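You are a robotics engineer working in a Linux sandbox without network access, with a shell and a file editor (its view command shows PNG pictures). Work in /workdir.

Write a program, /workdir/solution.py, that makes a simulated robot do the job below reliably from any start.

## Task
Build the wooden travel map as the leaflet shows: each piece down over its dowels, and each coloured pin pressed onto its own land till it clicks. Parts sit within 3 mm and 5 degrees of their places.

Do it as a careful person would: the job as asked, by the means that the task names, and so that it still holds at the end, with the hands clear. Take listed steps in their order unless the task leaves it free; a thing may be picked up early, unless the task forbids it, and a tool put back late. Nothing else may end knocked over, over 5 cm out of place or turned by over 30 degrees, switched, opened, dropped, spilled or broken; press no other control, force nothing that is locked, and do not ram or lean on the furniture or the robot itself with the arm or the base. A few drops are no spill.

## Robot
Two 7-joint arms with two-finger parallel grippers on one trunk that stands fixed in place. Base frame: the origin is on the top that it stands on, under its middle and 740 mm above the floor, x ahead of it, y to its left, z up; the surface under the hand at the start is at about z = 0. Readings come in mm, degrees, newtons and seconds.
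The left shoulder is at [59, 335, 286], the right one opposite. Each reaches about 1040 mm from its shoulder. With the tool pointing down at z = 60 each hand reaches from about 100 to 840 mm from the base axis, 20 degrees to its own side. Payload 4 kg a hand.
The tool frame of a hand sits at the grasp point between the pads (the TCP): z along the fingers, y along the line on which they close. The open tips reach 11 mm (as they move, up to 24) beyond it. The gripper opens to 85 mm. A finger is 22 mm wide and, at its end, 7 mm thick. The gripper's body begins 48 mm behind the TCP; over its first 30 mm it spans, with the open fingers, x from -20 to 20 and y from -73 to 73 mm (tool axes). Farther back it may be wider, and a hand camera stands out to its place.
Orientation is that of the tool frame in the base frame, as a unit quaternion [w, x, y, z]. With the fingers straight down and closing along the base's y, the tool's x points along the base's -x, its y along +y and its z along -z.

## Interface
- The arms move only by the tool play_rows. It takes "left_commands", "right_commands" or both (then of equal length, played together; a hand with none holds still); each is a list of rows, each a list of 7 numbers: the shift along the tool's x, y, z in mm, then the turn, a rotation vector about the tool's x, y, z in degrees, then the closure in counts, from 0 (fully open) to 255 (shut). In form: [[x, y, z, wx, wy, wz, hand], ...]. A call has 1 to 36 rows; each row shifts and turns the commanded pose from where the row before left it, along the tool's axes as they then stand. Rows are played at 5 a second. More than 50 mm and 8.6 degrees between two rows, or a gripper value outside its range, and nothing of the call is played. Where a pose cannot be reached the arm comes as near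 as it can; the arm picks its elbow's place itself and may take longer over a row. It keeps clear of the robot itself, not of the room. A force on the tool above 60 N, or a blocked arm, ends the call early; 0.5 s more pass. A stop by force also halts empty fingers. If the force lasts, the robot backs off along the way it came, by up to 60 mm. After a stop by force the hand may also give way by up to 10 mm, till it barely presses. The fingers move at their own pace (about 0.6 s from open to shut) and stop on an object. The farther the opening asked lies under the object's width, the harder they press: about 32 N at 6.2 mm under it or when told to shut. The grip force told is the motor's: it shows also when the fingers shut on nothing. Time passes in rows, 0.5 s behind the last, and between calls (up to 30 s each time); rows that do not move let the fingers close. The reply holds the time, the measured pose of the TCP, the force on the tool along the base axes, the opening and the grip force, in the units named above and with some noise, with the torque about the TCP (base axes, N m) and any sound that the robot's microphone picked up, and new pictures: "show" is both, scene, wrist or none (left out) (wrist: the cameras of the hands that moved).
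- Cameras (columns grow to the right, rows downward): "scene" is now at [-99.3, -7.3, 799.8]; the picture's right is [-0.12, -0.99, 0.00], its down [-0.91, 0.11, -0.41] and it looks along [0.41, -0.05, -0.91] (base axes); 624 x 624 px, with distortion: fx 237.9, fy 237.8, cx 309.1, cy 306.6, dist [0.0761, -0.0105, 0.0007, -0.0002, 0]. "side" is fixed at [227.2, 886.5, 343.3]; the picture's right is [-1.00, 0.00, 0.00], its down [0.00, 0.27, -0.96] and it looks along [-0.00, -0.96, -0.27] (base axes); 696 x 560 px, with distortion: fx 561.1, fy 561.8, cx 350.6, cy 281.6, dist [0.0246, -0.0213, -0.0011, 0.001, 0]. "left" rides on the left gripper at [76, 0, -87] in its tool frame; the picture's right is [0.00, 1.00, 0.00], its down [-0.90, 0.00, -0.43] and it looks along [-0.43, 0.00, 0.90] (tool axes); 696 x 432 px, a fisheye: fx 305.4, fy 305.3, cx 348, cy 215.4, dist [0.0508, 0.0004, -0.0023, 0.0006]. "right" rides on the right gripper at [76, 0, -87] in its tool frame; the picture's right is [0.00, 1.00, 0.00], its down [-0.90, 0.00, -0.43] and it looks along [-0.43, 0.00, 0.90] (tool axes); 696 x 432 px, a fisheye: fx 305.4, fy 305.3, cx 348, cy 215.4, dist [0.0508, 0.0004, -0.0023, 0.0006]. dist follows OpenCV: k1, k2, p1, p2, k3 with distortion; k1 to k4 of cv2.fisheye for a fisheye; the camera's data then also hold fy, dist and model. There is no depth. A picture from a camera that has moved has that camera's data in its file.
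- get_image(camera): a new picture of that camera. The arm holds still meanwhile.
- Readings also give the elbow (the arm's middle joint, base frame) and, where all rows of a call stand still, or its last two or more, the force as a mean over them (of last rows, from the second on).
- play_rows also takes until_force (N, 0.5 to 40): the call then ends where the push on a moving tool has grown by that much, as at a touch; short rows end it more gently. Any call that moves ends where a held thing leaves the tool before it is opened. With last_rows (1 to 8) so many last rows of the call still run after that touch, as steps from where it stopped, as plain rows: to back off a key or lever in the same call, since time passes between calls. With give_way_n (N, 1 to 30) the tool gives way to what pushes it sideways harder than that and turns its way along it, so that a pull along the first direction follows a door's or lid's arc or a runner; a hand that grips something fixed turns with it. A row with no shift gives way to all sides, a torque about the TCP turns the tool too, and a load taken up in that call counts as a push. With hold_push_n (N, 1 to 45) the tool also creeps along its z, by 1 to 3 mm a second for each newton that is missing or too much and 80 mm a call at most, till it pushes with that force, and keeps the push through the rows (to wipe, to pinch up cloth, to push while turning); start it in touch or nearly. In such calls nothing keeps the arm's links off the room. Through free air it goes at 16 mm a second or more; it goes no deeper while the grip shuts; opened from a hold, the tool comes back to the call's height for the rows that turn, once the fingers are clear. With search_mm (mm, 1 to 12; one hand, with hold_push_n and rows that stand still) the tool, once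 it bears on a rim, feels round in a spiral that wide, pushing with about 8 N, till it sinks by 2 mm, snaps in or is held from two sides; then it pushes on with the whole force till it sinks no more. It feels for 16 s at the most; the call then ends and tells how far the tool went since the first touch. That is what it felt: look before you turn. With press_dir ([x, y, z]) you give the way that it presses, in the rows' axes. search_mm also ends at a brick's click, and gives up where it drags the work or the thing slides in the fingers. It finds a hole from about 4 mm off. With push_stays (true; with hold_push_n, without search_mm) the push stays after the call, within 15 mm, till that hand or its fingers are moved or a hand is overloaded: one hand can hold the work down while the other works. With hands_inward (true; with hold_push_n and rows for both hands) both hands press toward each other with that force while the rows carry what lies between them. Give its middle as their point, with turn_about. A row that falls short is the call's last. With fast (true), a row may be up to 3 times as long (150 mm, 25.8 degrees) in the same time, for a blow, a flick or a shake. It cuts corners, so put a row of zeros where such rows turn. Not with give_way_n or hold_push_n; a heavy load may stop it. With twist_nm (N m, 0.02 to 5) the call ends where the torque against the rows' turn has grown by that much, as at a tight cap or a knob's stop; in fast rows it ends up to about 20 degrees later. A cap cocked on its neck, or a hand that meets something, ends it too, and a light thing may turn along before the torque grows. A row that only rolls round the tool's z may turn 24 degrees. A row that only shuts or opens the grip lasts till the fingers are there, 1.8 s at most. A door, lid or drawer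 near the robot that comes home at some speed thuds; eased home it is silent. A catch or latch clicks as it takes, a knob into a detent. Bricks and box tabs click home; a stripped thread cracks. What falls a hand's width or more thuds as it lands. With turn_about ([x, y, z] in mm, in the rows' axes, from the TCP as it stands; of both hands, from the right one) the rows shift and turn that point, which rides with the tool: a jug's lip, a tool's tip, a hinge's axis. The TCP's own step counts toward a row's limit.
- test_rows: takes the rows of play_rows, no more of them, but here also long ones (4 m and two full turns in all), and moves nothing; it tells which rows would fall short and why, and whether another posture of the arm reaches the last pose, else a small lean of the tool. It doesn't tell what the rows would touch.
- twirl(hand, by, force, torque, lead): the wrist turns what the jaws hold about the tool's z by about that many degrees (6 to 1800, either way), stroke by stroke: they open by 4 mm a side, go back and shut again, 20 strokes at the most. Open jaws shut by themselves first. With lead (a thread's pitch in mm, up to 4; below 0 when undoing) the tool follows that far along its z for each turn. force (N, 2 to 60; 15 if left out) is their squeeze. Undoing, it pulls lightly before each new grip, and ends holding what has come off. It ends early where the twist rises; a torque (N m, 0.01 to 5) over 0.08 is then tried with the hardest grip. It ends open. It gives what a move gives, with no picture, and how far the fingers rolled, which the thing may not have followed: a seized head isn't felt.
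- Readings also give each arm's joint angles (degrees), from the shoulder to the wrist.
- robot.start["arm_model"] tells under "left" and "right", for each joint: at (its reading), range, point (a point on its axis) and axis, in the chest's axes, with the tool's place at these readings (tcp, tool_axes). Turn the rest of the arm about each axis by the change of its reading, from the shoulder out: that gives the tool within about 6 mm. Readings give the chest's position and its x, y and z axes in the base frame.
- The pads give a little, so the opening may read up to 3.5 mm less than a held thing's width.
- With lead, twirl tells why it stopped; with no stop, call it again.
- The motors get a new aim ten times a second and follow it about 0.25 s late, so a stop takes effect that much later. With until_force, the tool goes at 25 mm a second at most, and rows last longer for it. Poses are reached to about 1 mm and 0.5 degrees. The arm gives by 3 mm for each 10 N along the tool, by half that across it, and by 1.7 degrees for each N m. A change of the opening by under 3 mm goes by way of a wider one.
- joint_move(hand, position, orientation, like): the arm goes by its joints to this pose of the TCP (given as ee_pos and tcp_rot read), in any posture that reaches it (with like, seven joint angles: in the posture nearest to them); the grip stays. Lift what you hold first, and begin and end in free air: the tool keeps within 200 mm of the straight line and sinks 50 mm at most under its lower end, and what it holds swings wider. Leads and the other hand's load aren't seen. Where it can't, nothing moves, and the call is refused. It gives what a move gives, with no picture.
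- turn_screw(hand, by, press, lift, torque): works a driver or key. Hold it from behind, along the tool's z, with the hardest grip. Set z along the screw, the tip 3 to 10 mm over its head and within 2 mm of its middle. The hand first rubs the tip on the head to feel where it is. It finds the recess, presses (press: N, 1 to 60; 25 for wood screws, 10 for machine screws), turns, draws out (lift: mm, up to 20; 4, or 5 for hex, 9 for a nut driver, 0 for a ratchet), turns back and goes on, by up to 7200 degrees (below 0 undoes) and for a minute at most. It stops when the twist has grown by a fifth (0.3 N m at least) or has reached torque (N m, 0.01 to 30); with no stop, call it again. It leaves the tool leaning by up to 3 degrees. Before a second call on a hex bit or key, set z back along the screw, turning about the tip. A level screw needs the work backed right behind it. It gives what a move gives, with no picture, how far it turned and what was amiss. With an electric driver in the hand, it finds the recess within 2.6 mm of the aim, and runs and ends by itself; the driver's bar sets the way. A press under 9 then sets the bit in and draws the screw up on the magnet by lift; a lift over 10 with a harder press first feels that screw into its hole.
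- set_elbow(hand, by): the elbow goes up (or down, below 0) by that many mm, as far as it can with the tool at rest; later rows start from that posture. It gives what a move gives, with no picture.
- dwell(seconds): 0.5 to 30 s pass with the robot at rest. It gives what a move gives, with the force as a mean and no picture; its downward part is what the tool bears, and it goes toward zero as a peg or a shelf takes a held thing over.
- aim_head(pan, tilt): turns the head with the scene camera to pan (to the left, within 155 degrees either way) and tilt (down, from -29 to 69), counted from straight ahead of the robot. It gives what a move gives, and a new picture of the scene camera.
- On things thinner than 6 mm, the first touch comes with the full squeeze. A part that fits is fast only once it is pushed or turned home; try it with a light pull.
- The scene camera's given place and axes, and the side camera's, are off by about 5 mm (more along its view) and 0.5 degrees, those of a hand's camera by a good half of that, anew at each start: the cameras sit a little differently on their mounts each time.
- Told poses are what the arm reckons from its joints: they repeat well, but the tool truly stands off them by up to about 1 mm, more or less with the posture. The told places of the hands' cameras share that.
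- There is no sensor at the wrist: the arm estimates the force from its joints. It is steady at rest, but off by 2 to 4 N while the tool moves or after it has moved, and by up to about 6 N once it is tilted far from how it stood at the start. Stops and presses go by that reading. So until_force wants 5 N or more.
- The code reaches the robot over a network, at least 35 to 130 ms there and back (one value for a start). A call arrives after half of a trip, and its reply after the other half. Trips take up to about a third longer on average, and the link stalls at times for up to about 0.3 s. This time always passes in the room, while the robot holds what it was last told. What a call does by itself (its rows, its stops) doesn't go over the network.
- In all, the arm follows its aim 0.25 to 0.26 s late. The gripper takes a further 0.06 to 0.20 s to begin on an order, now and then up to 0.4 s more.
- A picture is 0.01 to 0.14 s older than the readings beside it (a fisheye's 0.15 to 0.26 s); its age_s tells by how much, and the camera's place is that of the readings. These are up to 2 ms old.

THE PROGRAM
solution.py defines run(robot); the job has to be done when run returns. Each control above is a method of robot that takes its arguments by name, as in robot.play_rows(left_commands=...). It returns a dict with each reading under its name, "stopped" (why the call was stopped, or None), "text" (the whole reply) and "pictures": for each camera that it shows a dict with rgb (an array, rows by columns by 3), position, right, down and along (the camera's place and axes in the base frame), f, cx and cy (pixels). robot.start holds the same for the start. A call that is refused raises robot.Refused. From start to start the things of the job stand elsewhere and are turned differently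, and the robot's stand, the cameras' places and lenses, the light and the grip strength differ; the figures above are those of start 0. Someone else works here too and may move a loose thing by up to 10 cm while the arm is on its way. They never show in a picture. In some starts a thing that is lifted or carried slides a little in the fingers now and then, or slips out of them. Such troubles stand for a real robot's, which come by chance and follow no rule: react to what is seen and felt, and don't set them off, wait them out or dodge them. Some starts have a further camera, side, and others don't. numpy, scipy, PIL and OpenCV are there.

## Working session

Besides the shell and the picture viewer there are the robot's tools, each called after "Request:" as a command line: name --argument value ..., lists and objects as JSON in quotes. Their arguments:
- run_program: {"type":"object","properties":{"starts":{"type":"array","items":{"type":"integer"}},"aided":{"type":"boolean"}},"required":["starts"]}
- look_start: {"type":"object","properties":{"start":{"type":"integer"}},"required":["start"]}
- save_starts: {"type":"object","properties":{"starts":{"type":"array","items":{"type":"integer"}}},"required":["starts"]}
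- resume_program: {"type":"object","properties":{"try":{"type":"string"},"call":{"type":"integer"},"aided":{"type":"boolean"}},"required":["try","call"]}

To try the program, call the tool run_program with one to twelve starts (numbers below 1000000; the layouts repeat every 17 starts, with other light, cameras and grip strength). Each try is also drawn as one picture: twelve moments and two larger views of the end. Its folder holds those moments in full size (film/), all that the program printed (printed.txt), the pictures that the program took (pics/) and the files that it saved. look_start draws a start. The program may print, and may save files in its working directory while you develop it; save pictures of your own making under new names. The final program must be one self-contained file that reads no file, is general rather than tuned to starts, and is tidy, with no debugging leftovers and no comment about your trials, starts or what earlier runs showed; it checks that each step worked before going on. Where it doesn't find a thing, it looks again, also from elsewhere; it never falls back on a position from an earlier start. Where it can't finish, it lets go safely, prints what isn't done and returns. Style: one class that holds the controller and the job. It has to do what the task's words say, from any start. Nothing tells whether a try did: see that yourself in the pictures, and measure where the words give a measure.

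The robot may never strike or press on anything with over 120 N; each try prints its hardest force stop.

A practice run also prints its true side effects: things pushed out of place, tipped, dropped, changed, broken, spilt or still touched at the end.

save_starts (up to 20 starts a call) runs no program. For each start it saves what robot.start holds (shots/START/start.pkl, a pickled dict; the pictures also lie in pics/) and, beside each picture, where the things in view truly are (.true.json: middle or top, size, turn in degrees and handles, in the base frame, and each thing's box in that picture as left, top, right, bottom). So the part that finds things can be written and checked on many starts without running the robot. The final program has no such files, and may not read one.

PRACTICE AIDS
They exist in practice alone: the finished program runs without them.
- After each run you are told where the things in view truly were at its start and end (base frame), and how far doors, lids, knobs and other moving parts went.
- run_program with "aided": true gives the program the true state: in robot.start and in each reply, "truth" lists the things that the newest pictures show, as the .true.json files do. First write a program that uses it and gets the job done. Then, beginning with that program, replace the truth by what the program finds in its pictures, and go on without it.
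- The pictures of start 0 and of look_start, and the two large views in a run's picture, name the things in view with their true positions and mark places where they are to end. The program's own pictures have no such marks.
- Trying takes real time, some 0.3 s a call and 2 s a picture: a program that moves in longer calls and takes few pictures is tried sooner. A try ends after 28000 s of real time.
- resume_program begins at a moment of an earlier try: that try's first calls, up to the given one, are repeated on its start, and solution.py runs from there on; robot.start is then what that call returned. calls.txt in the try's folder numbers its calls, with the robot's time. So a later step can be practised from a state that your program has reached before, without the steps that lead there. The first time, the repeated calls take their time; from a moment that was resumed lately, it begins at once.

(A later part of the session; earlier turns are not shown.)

View /tmp/m0.png

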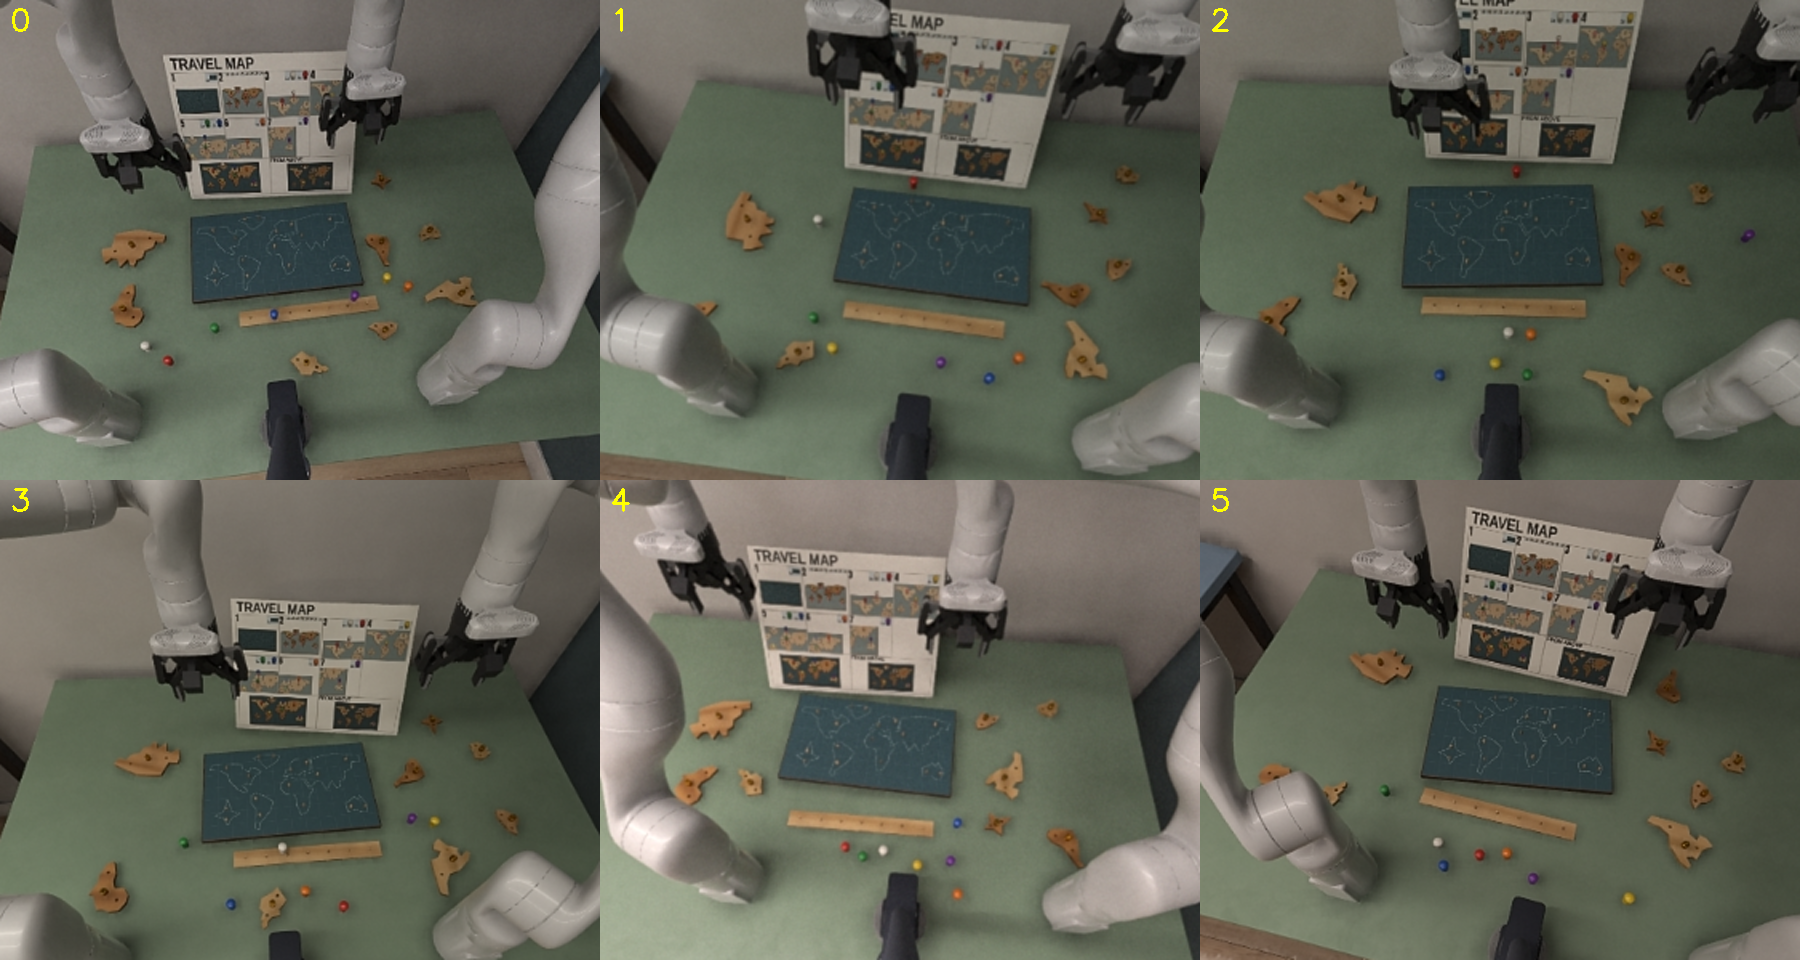

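View /tmp/m1.png

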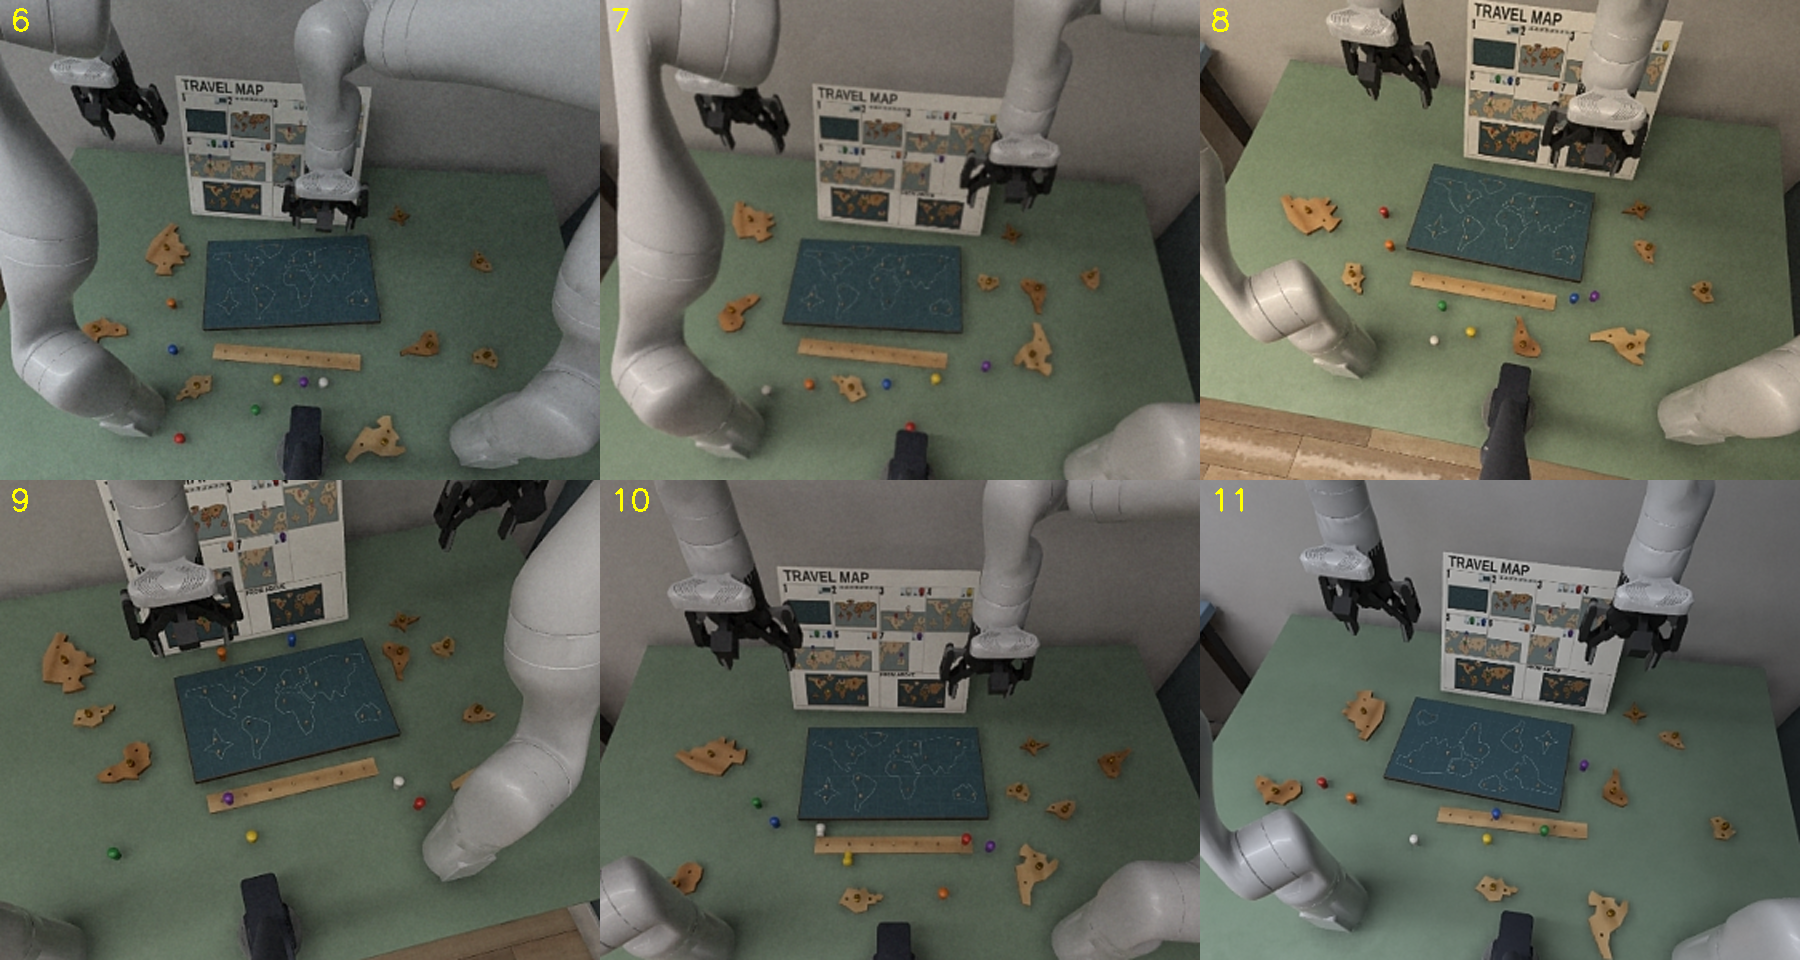

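View /tmp/m2.png

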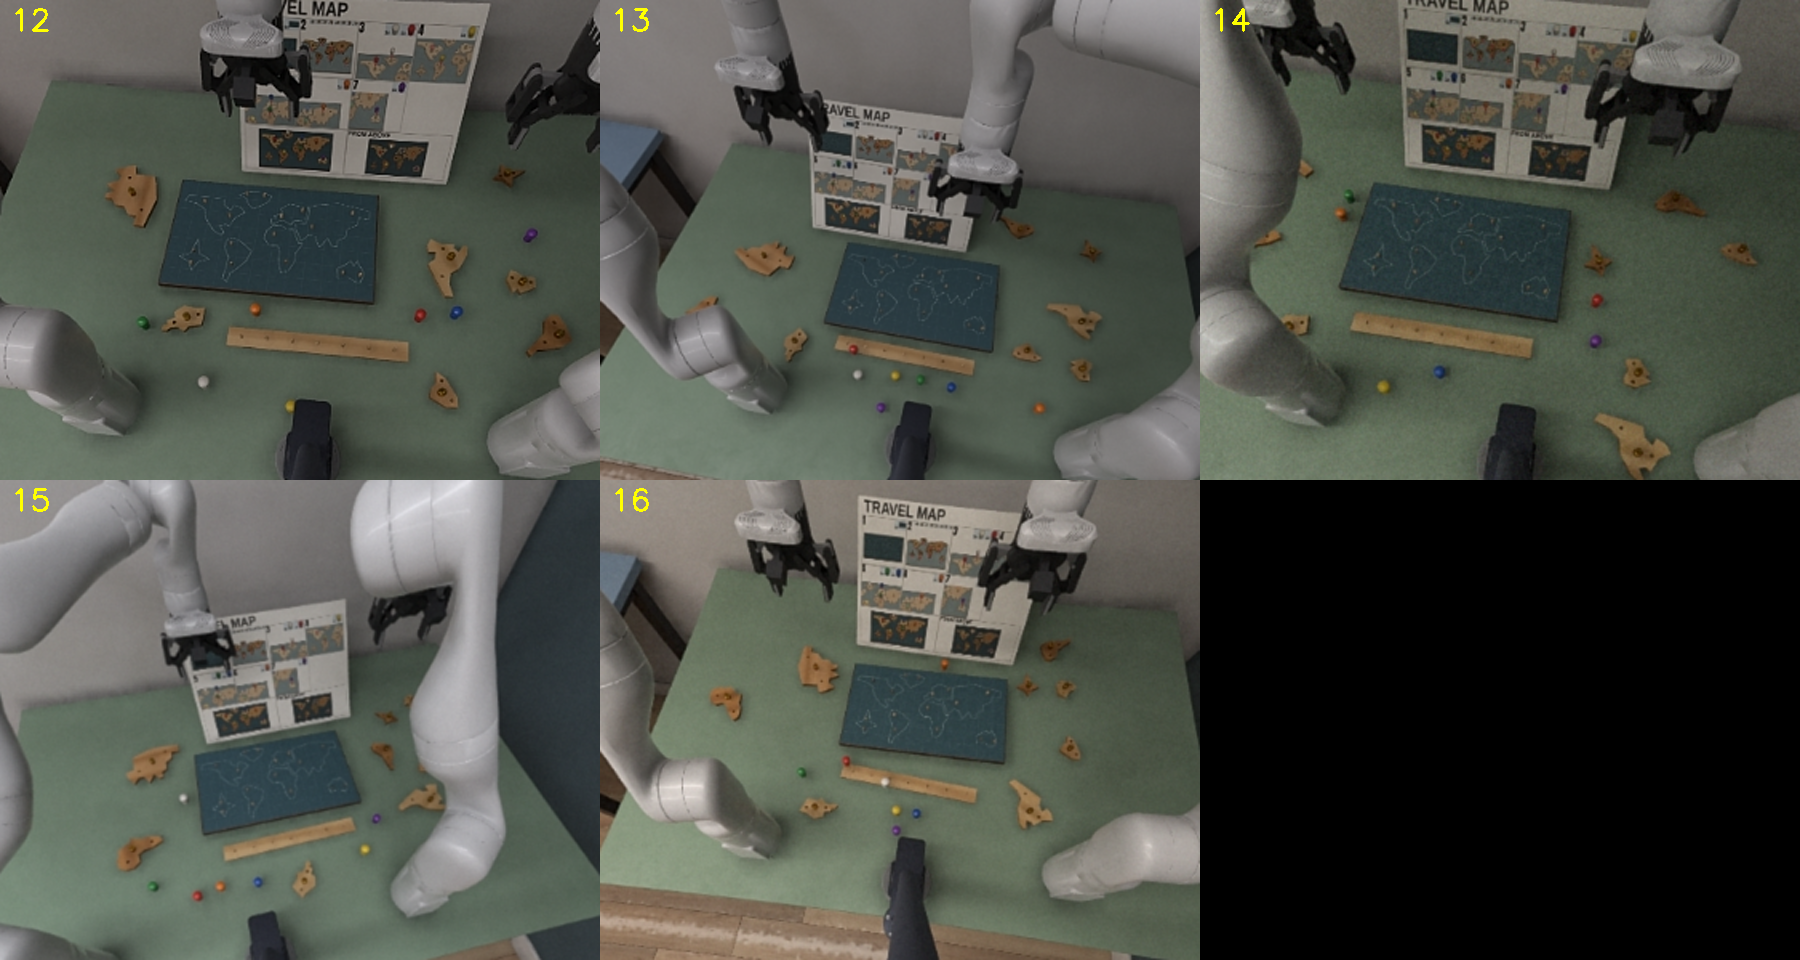

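```bash
mkdir -p /workdir/dev; cd /workdir; cat > dev/common.py <<'EOF'
import numpy as np, pickle, cv2
from scipy.spatial.transform import Rotation as Rot
def q2R(q): return Rot.from_quat([q[1],q[2],q[3],q[0]]).as_matrix()
def R2q(R):
    q=Rot.from_matrix(R).as_quat(); return [float(q[3]),float(q[0]),float(q[1]),float(q[2])]
DOWN=np.diag([-1.,1.,-1.])
def Rz(a): return Rot.from_euler('z',a,degrees=True).as_matrix()
def Ry(a): return Rot.from_euler('y',a,degrees=True).as_matrix()
class X:
    def __init__(s,robot):
        s.r=robot; s.last=robot.start; s.grip={'left':0,'right':0}; s.n=0
        s.cmd={h:(np.array(s.last[h+'_ee_pos']),q2R(s.last[h+'_tcp_rot'])) for h in ('left','right')}
    def rows(s,h,p,R,step=40,ang=8,grip=None):
        p0,R0=s.cmd[h]; p=np.array(p,float)
        rv=Rot.from_matrix(R0.T@R).as_rotvec(degrees=True)
        n=max(1,int(np.ceil(max(np.linalg.norm(p-p0)/step,np.linalg.norm(rv)/ang))))
        if grip is not None: s.grip[h]=grip
        out=[];Rc=R0
        for i in range(n):
            out.append([*(Rc.T@(p-p0)/n).tolist(),*(rv/n).tolist(),s.grip[h]])
            Rc=Rc@Rot.from_rotvec(rv/n,degrees=True).as_matrix()
        return out
    def go(s,h,p,R=None,step=40,grip=None,still=0,**kw):
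        if R is None: R=s.cmd[h][1]
        rows=s.rows(h,p,R,step,grip=grip)+[[0,0,0,0,0,0,s.grip[h]]]*still
        for i in range(0,len(rows),36):
            s.last=s.r.play_rows(**{h+'_commands':rows[i:i+36]},**kw)
        s.cmd[h]=(np.array(p,float),R)
        l=s.last
        print('go',h,np.round(p,1),'->',l[h+'_ee_pos'],l[h+'_joint angles'],l[h+'_wrist_force'],l[h+'_opening'],l['stopped'])
        return l
    def shot(s,h,name):
        r=s.r.get_image(camera=h)
        p=dict(r['pictures'][h]); p['reading']={k:v for k,v in s.last.items() if k not in('pictures',)}
        p['truth']=r.get('truth')
        pickle.dump(p,open(name+'.pkl','wb'))
        return r
    def campose(s,cam,R):
        return np.array(cam,float)-R@np.array([76,0,-87.])
EOF
cat dev/common.py > solution.py; cat >> solution.py <<'EOF'
def run(robot):
    x=X(robot)
    x.go('left',[400,330,300],DOWN)
    # leaflet
    R=Ry(-30)@DOWN
    for i,c in enumerate([(430,0,330),(520,70,330),(520,-70,330),(470,70,260),(470,-70,260)]):
        r=x.go('right',x.campose(c,R),R,still=2)
        r=x.shot('right',f'leaf{i}')
    print(r['text']); print(r.keys())
    R=Ry(20)@DOWN
    for i,c in enumerate([(400,-15,260),(400,85,190),(400,-115,190)]):
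        x.go('right',x.campose(c,R),R,still=2)
        x.shot('right',f'board{i}')
    x.go('right',[300,-200,150],DOWN)
    for i,p in enumerate([(271,-186,60),(312,-271,50),(399,-281,50),(432,-405,50),(615,-320,50)]):
        x.go('right',p,DOWN,still=2)
        x.shot('right',f'part{i}')
    x.go('right',[450,-320,250],DOWN)
    robot.get_image(camera='scene')
EOF
```

```text
(no output)
```

Request:
run_program --starts '[0]' --aided true

```text
start 0: the program ran to its end; ended at 33 s after 30 calls; force stops 0; side effects: none; picture: runs/002_start0/film.png
truly, at the start (base frame, mm): map board middle [422.0, -15.0, 12.0], turned -90.0 degrees; north america piece middle [248.0, -421.0, 15.0], turned -60.0 degrees; south america piece middle [399.0, -281.0, 15.0], turned -72.0 degrees; greenland piece middle [184.0, -238.0, 15.0], turned -93.0 degrees; europe piece middle [124.0, -62.0, 15.0], turned 37.0 degrees; africa piece middle [315.0, 326.0, 15.0], turned 77.0 degrees; asia piece middle [467.0, 324.0, 15.0], turned -97.0 degrees; australia piece middle [432.0, -405.0, 15.0], turned -79.0 degrees; compass rose middle [615.0, -320.0, 11.0], turned -87.0 degrees; red map pin middle [168.0, 233.0, 14.0], turned 0.0 degrees; yellow map pin middle [312.0, -271.0, 14.0], turned -6.0 degrees; white map pin middle [206.0, 280.0, 14.0], turned 135.0 degrees; blue map pin middle [246.0, 1.0, 20.0], turned 119.0 degrees; green map pin middle [232.0, 135.0, 14.0], turned -55.0 degrees; orange map pin middle [283.0, -315.0, 14.0], turned -4.0 degrees; purple map pin middle [271.0, -186.0, 20.0], turned -79.0 degrees
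truly, at the end (base frame, mm): map board middle [422.0, -15.0, 12.0], turned -90.0 degrees; north america piece middle [248.0, -421.0, 15.0], turned -60.0 degrees; south america piece middle [399.0, -281.0, 15.0], turned -72.0 degrees; greenland piece middle [184.0, -238.0, 15.0], turned -93.0 degrees; europe piece middle [124.0, -62.0, 15.0], turned 37.0 degrees; africa piece middle [315.0, 326.0, 15.0], turned 77.0 degrees; asia piece middle [467.0, 324.0, 15.0], turned -97.0 degrees; australia piece middle [432.0, -405.0, 15.0], turned -79.0 degrees; compass rose middle [615.0, -320.0, 11.0], turned -87.0 degrees; red map pin middle [168.0, 233.0, 14.0], turned 0.0 degrees; yellow map pin middle [312.0, -271.0, 14.0], turned -6.0 degrees; white map pin middle [206.0, 280.0, 14.0], turned 135.0 degrees; blue map pin middle [246.0, 1.0, 20.0], turned 119.0 degrees; green map pin middle [232.0, 135.0, 14.0], turned -55.0 degrees; orange map pin middle [283.0, -315.0, 14.0], turned -4.0 degrees; purple map pin middle [271.0, -186.0, 20.0], turned -79.0 degrees
go left [400 330 300] -> [399.9, 329.9, 299.9] [-32.7, 7.9, -36.9, 101.2, 5.0, 72.5, 174.6] [-0.7, -0.7, 0.3] 85.3 None
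go right [539.3   0.  292.7] -> [539.3, 0.5, 292.8] [19.8, 29.1, -40.2, 86.0, 49.9, 60.7, 104.8] [0.2, -1.6, -0.9] 85.3 None
go right [629.3  70.  292.7] -> [629.8, 69.9, 291.7] [27.6, 43.9, -37.1, 59.4, 52.3, 69.5, 114.1] [0.4, -1.1, -0.4] 85.3 None
go right [629.3 -70.  292.7] -> [629.3, -70.2, 292.8] [7.6, 32.9, -41.3, 80.5, 48.9, 57.4, 118.6] [1.2, 1.0, -0.7] 85.3 None
go right [579.3  70.  222.7] -> [579.4, 70.3, 222.0] [28.9, 42.2, -35.0, 76.2, 56.2, 59.8, 100.3] [0.5, -1.4, 0.2] 85.3 None
go right [579.3 -70.  222.7] -> [579.1, -70.1, 222.7] [11.3, 31.0, -36.3, 96.4, 55.0, 46.3, 104.4] [1.6, -0.4, -0.3] 85.3 None
taken
dict_keys(['stopped', 'text', 'taken', 'truth', 'pictures'])
go right [441.7 -15.  152.3] -> [442.0, -14.9, 152.4] [10.5, 54.6, -49.2, 69.9, 23.1, 83.4, 124.9] [1.2, 0.1, 0.1] 85.3 None
go right [441.7  85.   82.3] -> [442.4, 84.9, 81.6] [23.6, 65.6, -45.6, 56.5, 25.3, 82.2, 121.6] [0.3, 0.8, 0.1] 85.3 None
go right [ 441.7 -115.    82.3] -> [441.8, -115.2, 82.4] [-1.6, 55.2, -47.3, 85.5, 26.9, 71.3, 130.5] [0.9, 0.5, 0.4] 85.3 None
go right [ 300 -200  150] -> [300.9, -199.5, 149.8] [-20.4, 19.6, -59.8, 128.7, 24.6, 44.0, 123.8] [1.1, -0.2, 0.0] 85.3 None
go right [ 271 -186   60] -> [271.2, -186.0, 59.4] [5.4, 29.4, -37.5, 139.3, 47.2, 23.9, 96.1] [1.9, 0.2, 1.3] 85.3 None
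go right [ 312 -271   50] -> [311.4, -270.6, 49.3] [-14.3, 31.5, -36.2, 139.3, 52.1, 22.9, 112.4] [0.9, -0.2, -0.1] 85.3 None
go right [ 399 -281   50] -> [399.4, -280.4, 49.8] [-21.2, 38.7, -41.1, 124.1, 46.9, 34.2, 125.4] [0.2, -0.4, 0.1] 85.3 None
go right [ 432 -405   50] -> [431.7, -404.5, 50.0] [-41.3, 42.3, -43.4, 117.4, 46.9, 39.4, 146.6] [-1.5, -0.1, -0.6] 85.3 None
go right [ 615 -320   50] -> [615.3, -319.3, 49.6] [-21.0, 57.2, -43.2, 80.5, 42.1, 59.1, 149.1] [-0.1, -1.3, 0.2] 85.3 None
go right [ 450 -320  250] -> [449.4, -318.6, 250.2] [-41.2, 25.2, -60.5, 99.5, 23.5, 69.1, 154.2] [2.0, 0.0, 0.3] 85.3 None
```

```bash
cd /workdir; ls -R runs/002_start0; cat runs/002_start0/calls.txt | cut -c1-200 | head -10; python3 -c "
import pickle,cv2,numpy as np
ims=[]
for i in range(5):
    p=pickle.load(open(f'runs/002_start0/leaf{i}.pkl','rb'))
    im=cv2.rotate(p['rgb'][:,:,::-1].copy(),cv2.ROTATE_180)
    cv2.imwrite(f'/tmp/leaf{i}.png',cv2.resize(im,None,fx=2.3,fy=2.3,interpolation=cv2.INTER_CUBIC))
"
```

```text
runs/002_start0:
board0.pkl
board1.pkl
board2.pkl
calls.txt
film
film.png
leaf0.pkl
leaf1.pkl
leaf2.pkl
leaf3.pkl
leaf4.pkl
part0.pkl
part1.pkl
part2.pkl
part3.pkl
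part4.pkl
pics
printed.txt
solution.py

runs/002_start0/film:
00_0s.png
01_6s.png
02_6s.png
03_12s.png
04_19s.png
05_19s.png
06_25s.png
07_25s.png
08_31s.png
09_33s.png
10_33s.png
11_33s.png

runs/002_start0/pics:
000_left.json
000_left.png
000_right.json
000_right.png
000_scene.json
000_scene.png
000_side.json
000_side.png
003_right.json
003_right.png
006_right.json
006_right.png
008_right.json
008_right.png
010_right.json
010_right.png
013_right.json
013_right.png
015_right.json
015_right.png
017_right.json
017_right.png
020_right.json
020_right.png
023_right.json
023_right.png
026_right.json
026_right.png
028_right.json
028_right.png
030_right.json
030_right.png
033_right.json
033_right.png
035_scene.json
035_scene.png
1 2.1 s play_rows
2 4.3 s play_rows
3 4.4 s get_image
4 6.0 s play_rows
5 6.3 s get_image
6 8.1 s play_rows
7 8.2 s get_image
8 10.2 s play_rows
9 10.3 s get_image
10 12.1 s play_rows
```

View /workdir/runs/002_start0/film.png

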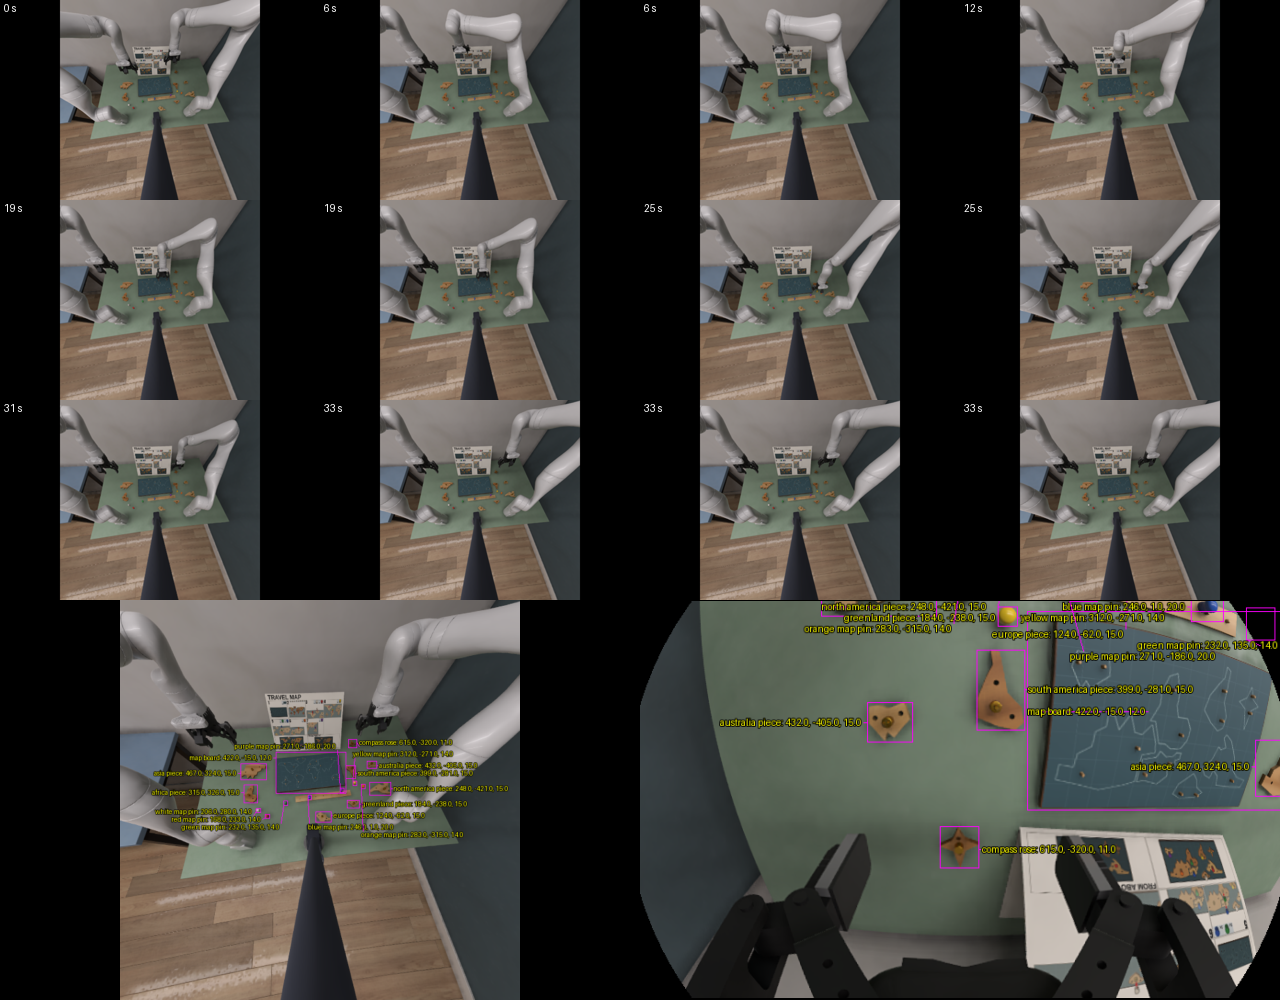

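View /tmp/leaf1.png

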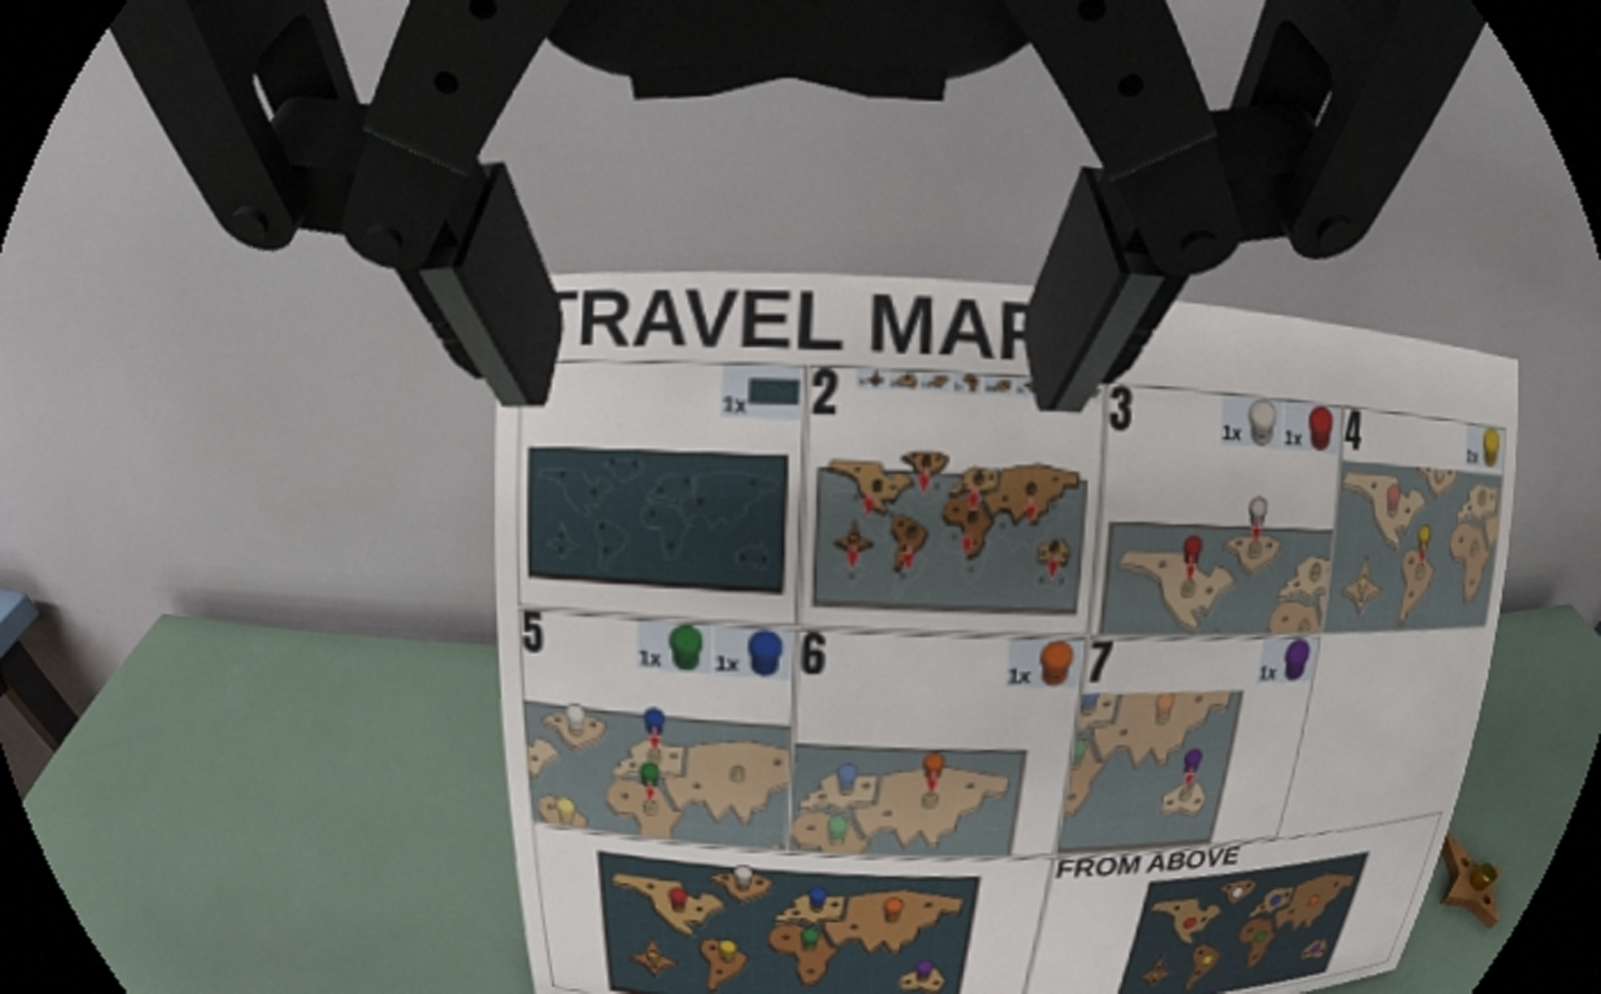

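```bash
cd /workdir; python3 -c "
import pickle,cv2,numpy as np
def L(n):
    p=pickle.load(open(f'runs/002_start0/{n}.pkl','rb'))
    return cv2.rotate(p['rgb'][:,:,::-1].copy(),cv2.ROTATE_180)
cv2.imwrite('/tmp/a.png',np.vstack([np.hstack([L('board0'),L('board1')]),np.hstack([L('board2'),L('leaf4')])]))
cv2.imwrite('/tmp/b.png',np.vstack([np.hstack([L('part0'),L('part1')]),np.hstack([L('part2'),L('part3')]),np.hstack([L('part4'),L('leaf2')])]))
"
```

```text
(no output)
```

View /tmp/a.png

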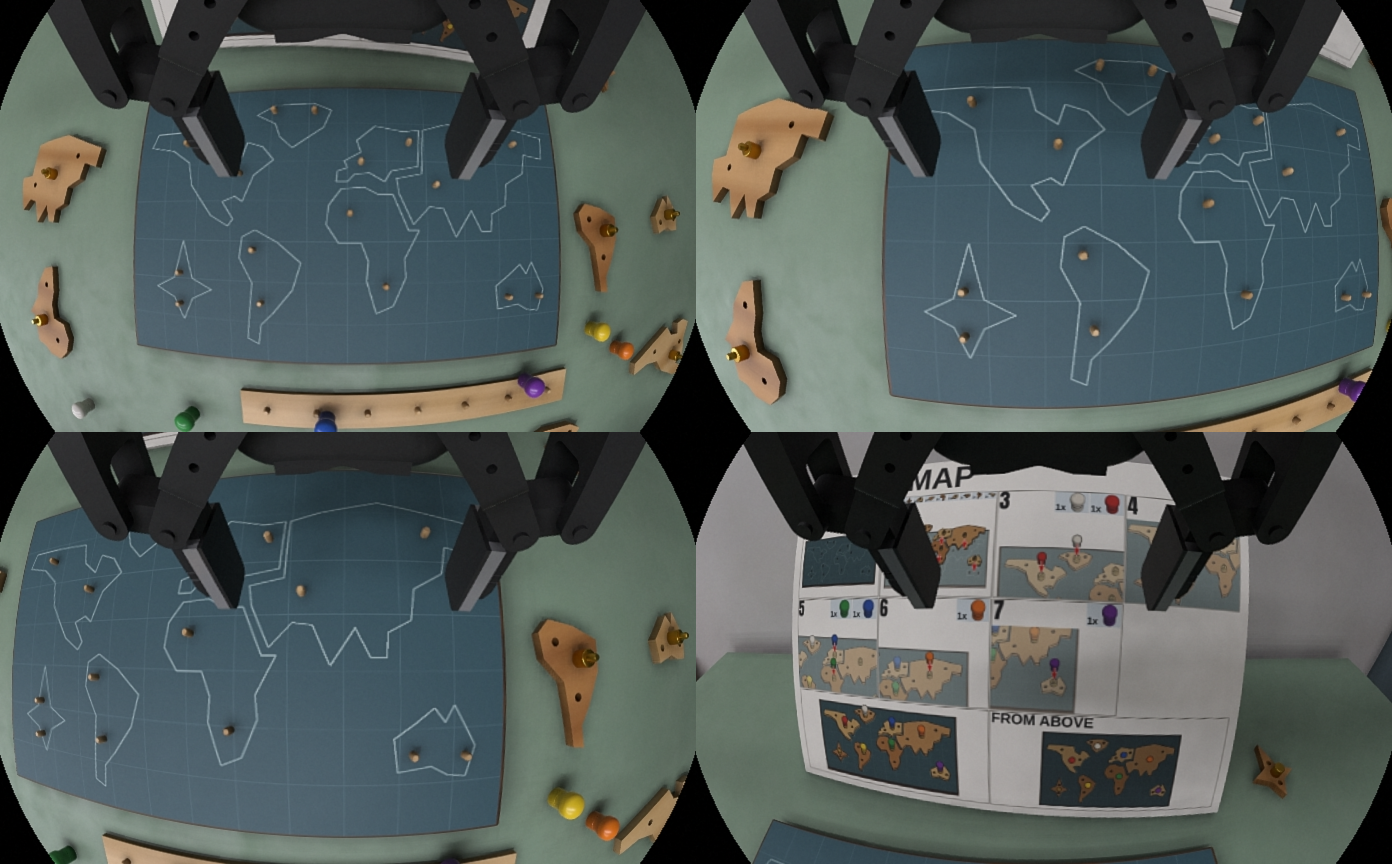

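View /tmp/b.png

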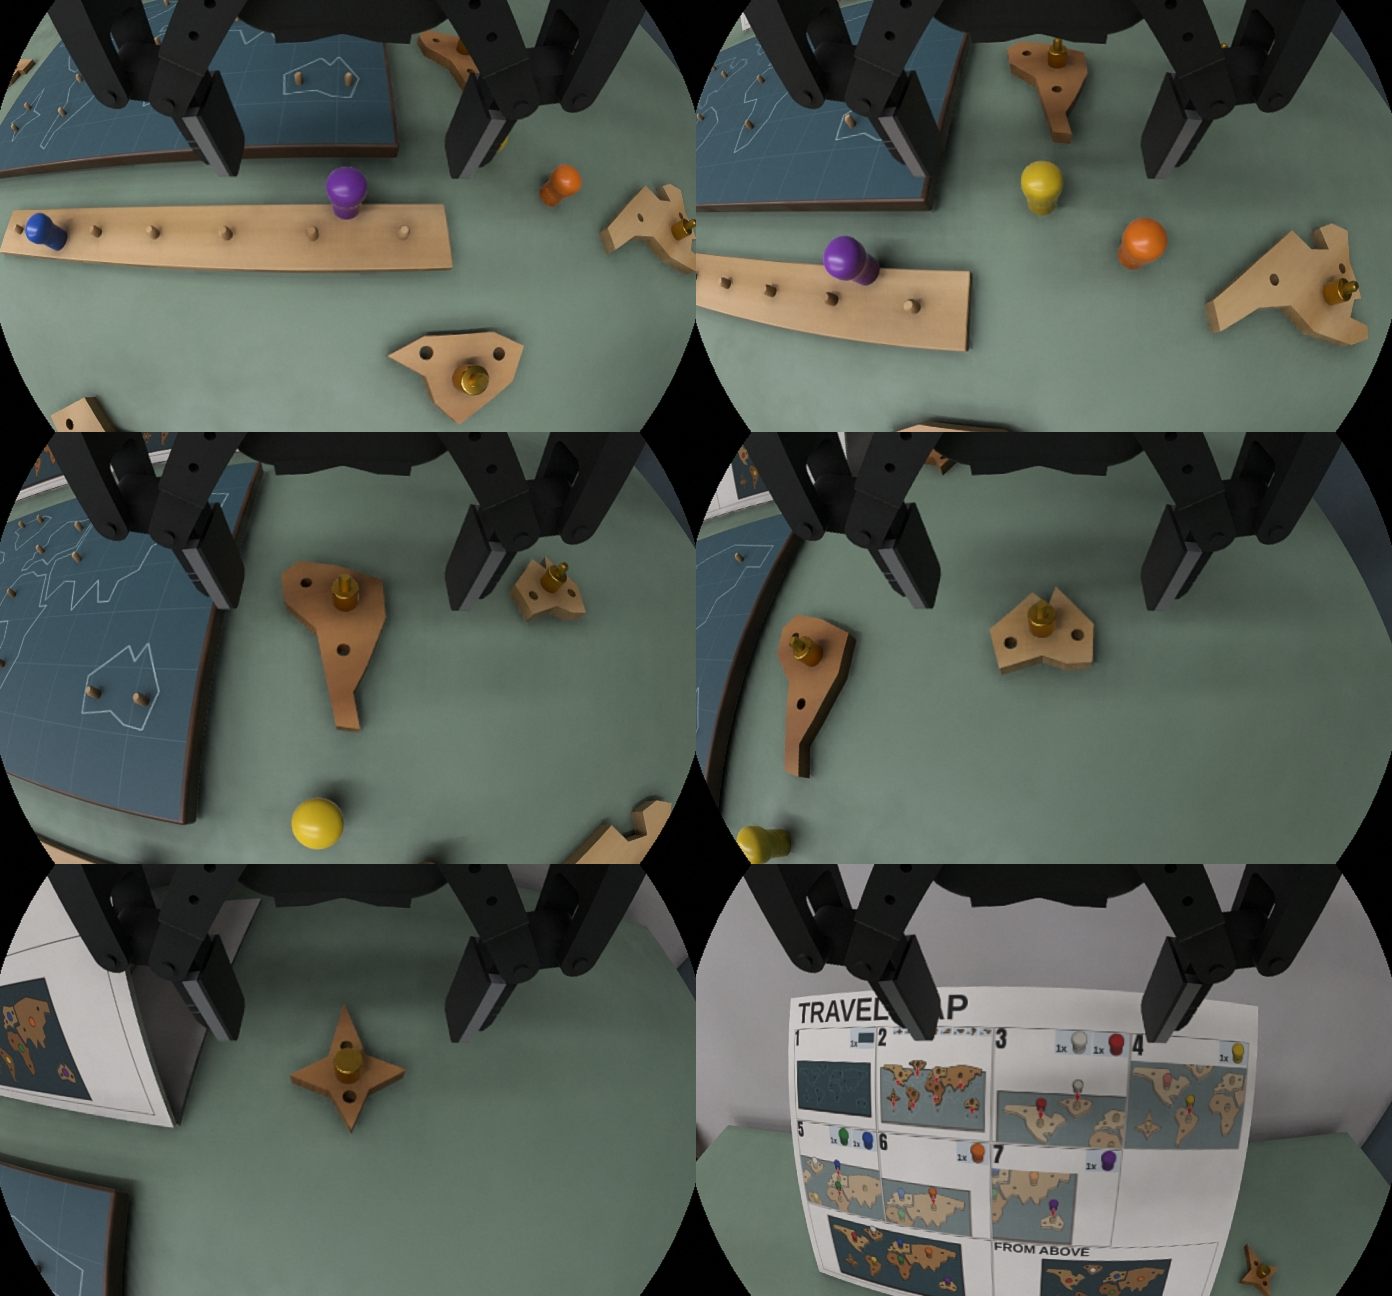

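```bash
cd /workdir; python3 -c "
import pickle,cv2,numpy as np
def L(n):
    p=pickle.load(open(f'runs/002_start0/{n}.pkl','rb'))
    return cv2.rotate(p['rgb'][:,:,::-1].copy(),cv2.ROTATE_180)
def C(n,x,y,r=45):
    return cv2.resize(L(n)[y-r:y+r,x-r:x+r],(450,450),interpolation=cv2.INTER_CUBIC)
s=cv2.imread('shots/0/pics/000_side.png')
def S(x,y,r=25): return cv2.resize(s[y-r:y+r,x-r:x+r],(450,450),interpolation=cv2.INTER_CUBIC)
cv2.imwrite('/tmp/a.png',np.vstack([np.hstack([C('part0',346,195),C('part1',345,190),C('part1',635,290),C('part2',115,255)]),np.hstack([C('part3',345,200,55),C('part0',460,375,55),S(380,400,30),S(280,435)])]))
"
```

```text
(no output)
```

View /tmp/a.png

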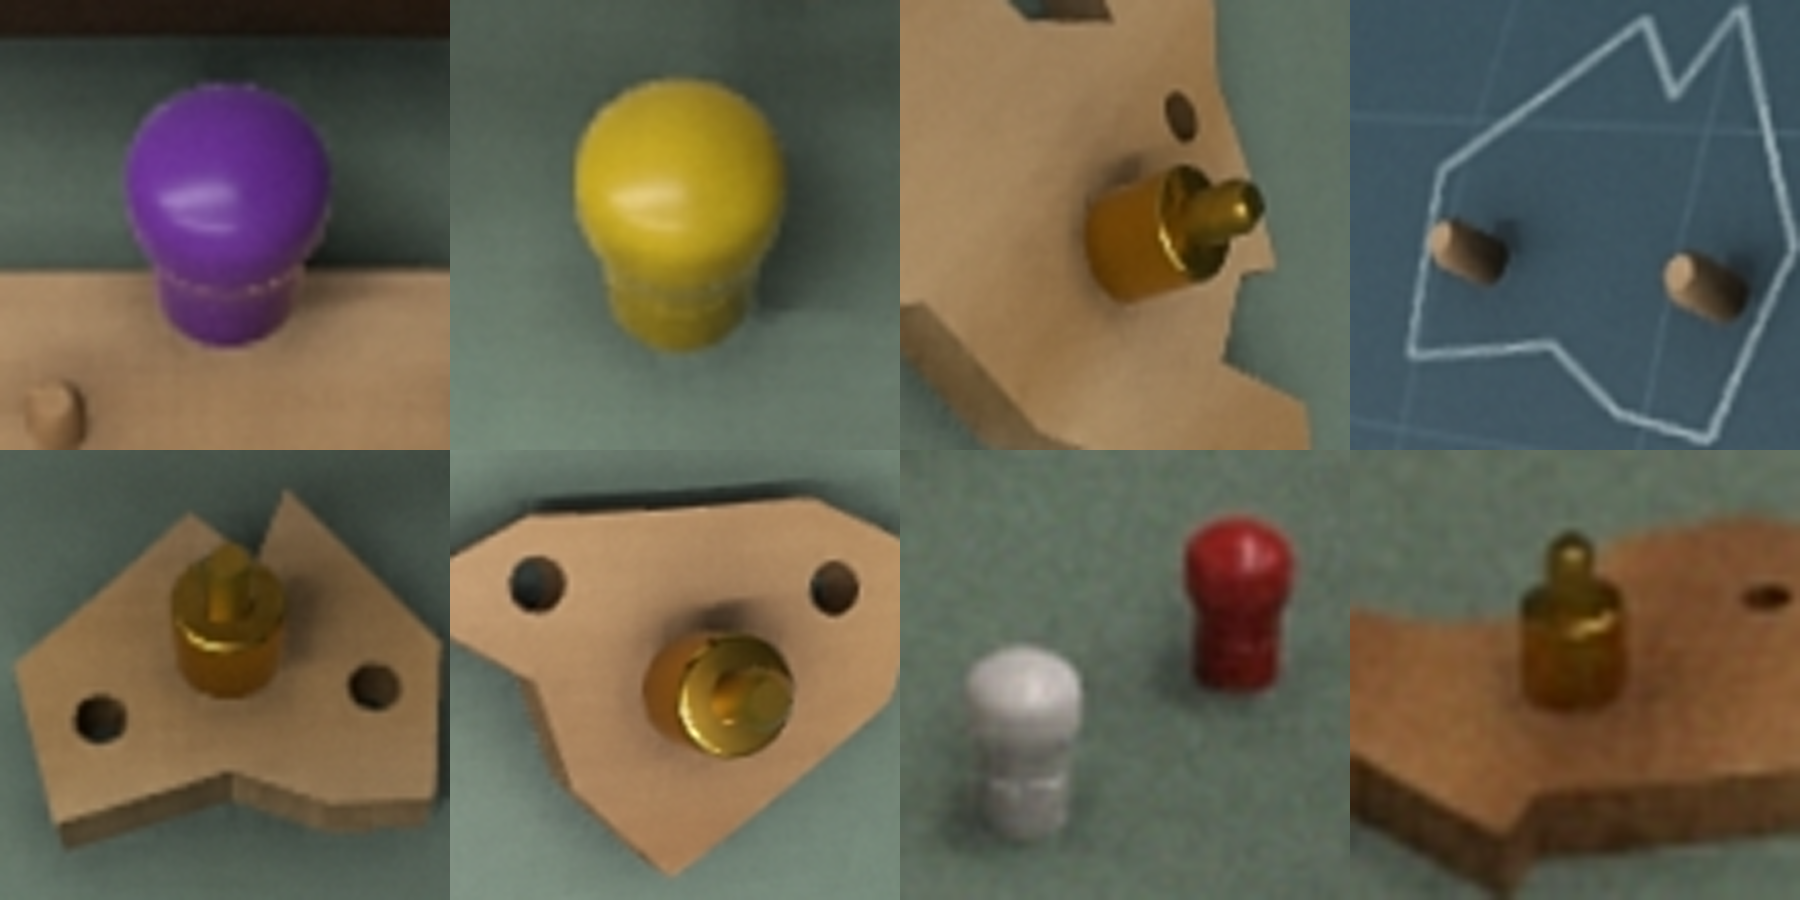

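```bash
cd /workdir; cat dev/common.py > solution.py; cat >> solution.py <<'EOF'
def run(robot):
    x=X(robot)
    T={t['name']:t for t in robot.start['truth']} if isinstance(robot.start['truth'],list) else None
    print(robot.start['truth'])
    x.go('left',[400,400,250],DOWN)
    k=0
    def view(h,cam,yaw,pitch,name):
        R=Rz(yaw)@Ry(pitch)@DOWN
        x.go(h,x.campose(cam,R),R,still=3)
        x.shot(h,name)
    for i,(cam,yaw,pitch) in enumerate([((400,-15,300),0,15),((400,-110,200),0,15),((400,80,200),0,15),((340,0,160),0,0),((330,-130,160),0,0),((330,100,160),0,0),((420,-100,180),60,0),((420,-100,180),120,0),((440,0,200),90,10),((420,60,180),-60,0),((420,-20,200),-90,10),((420,-15,330),0,25)]):
        view('right',cam,yaw,pitch,f'rb{i}')
    x.go('right',[400,-300,200],DOWN)
    for n,c in [('sa',(399,-281)),('au',(432,-405)),('co',(615,-320)),('na',(248,-421)),('gr',(184,-238)),('eu',(124,-62))]:
        for j,(d,yaw,pitch) in enumerate([((0,0,165),0,15),((-70,0,150),0,0),((0,-70,150),80,0)]):
            if n in ('eu','gr','na') and j<2: continue
            view('right',(c[0]+d[0],c[1]+d[1],d[2]),yaw,pitch,f'{n}{j}')
    x.go('right',[300,-300,200],DOWN)
    x.go('right',[400,-400,250],DOWN)
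    for i,(cam,yaw,pitch) in enumerate([((400,-15,300),0,15),((400,80,200),0,15),((400,-110,200),0,15),((340,0,160),0,0),((330,100,160),0,0),((420,80,180),-60,0),((420,80,180),-120,0),((440,0,200),-90,10),((420,0,180),60,0)]):
        view('left',cam,yaw,pitch,f'lb{i}')
    x.go('left',[400,300,200],DOWN)
    for n,c in [('as',(467,324)),('af',(315,326))]:
        for j,(d,yaw,pitch) in enumerate([((0,0,175),0,15),((-70,0,150),0,0),((0,70,150),-80,0)]):
            view('left',(c[0]+d[0],c[1]+d[1],d[2]),yaw,pitch,f'{n}{j}')
EOF
```

```text
(no output)
```

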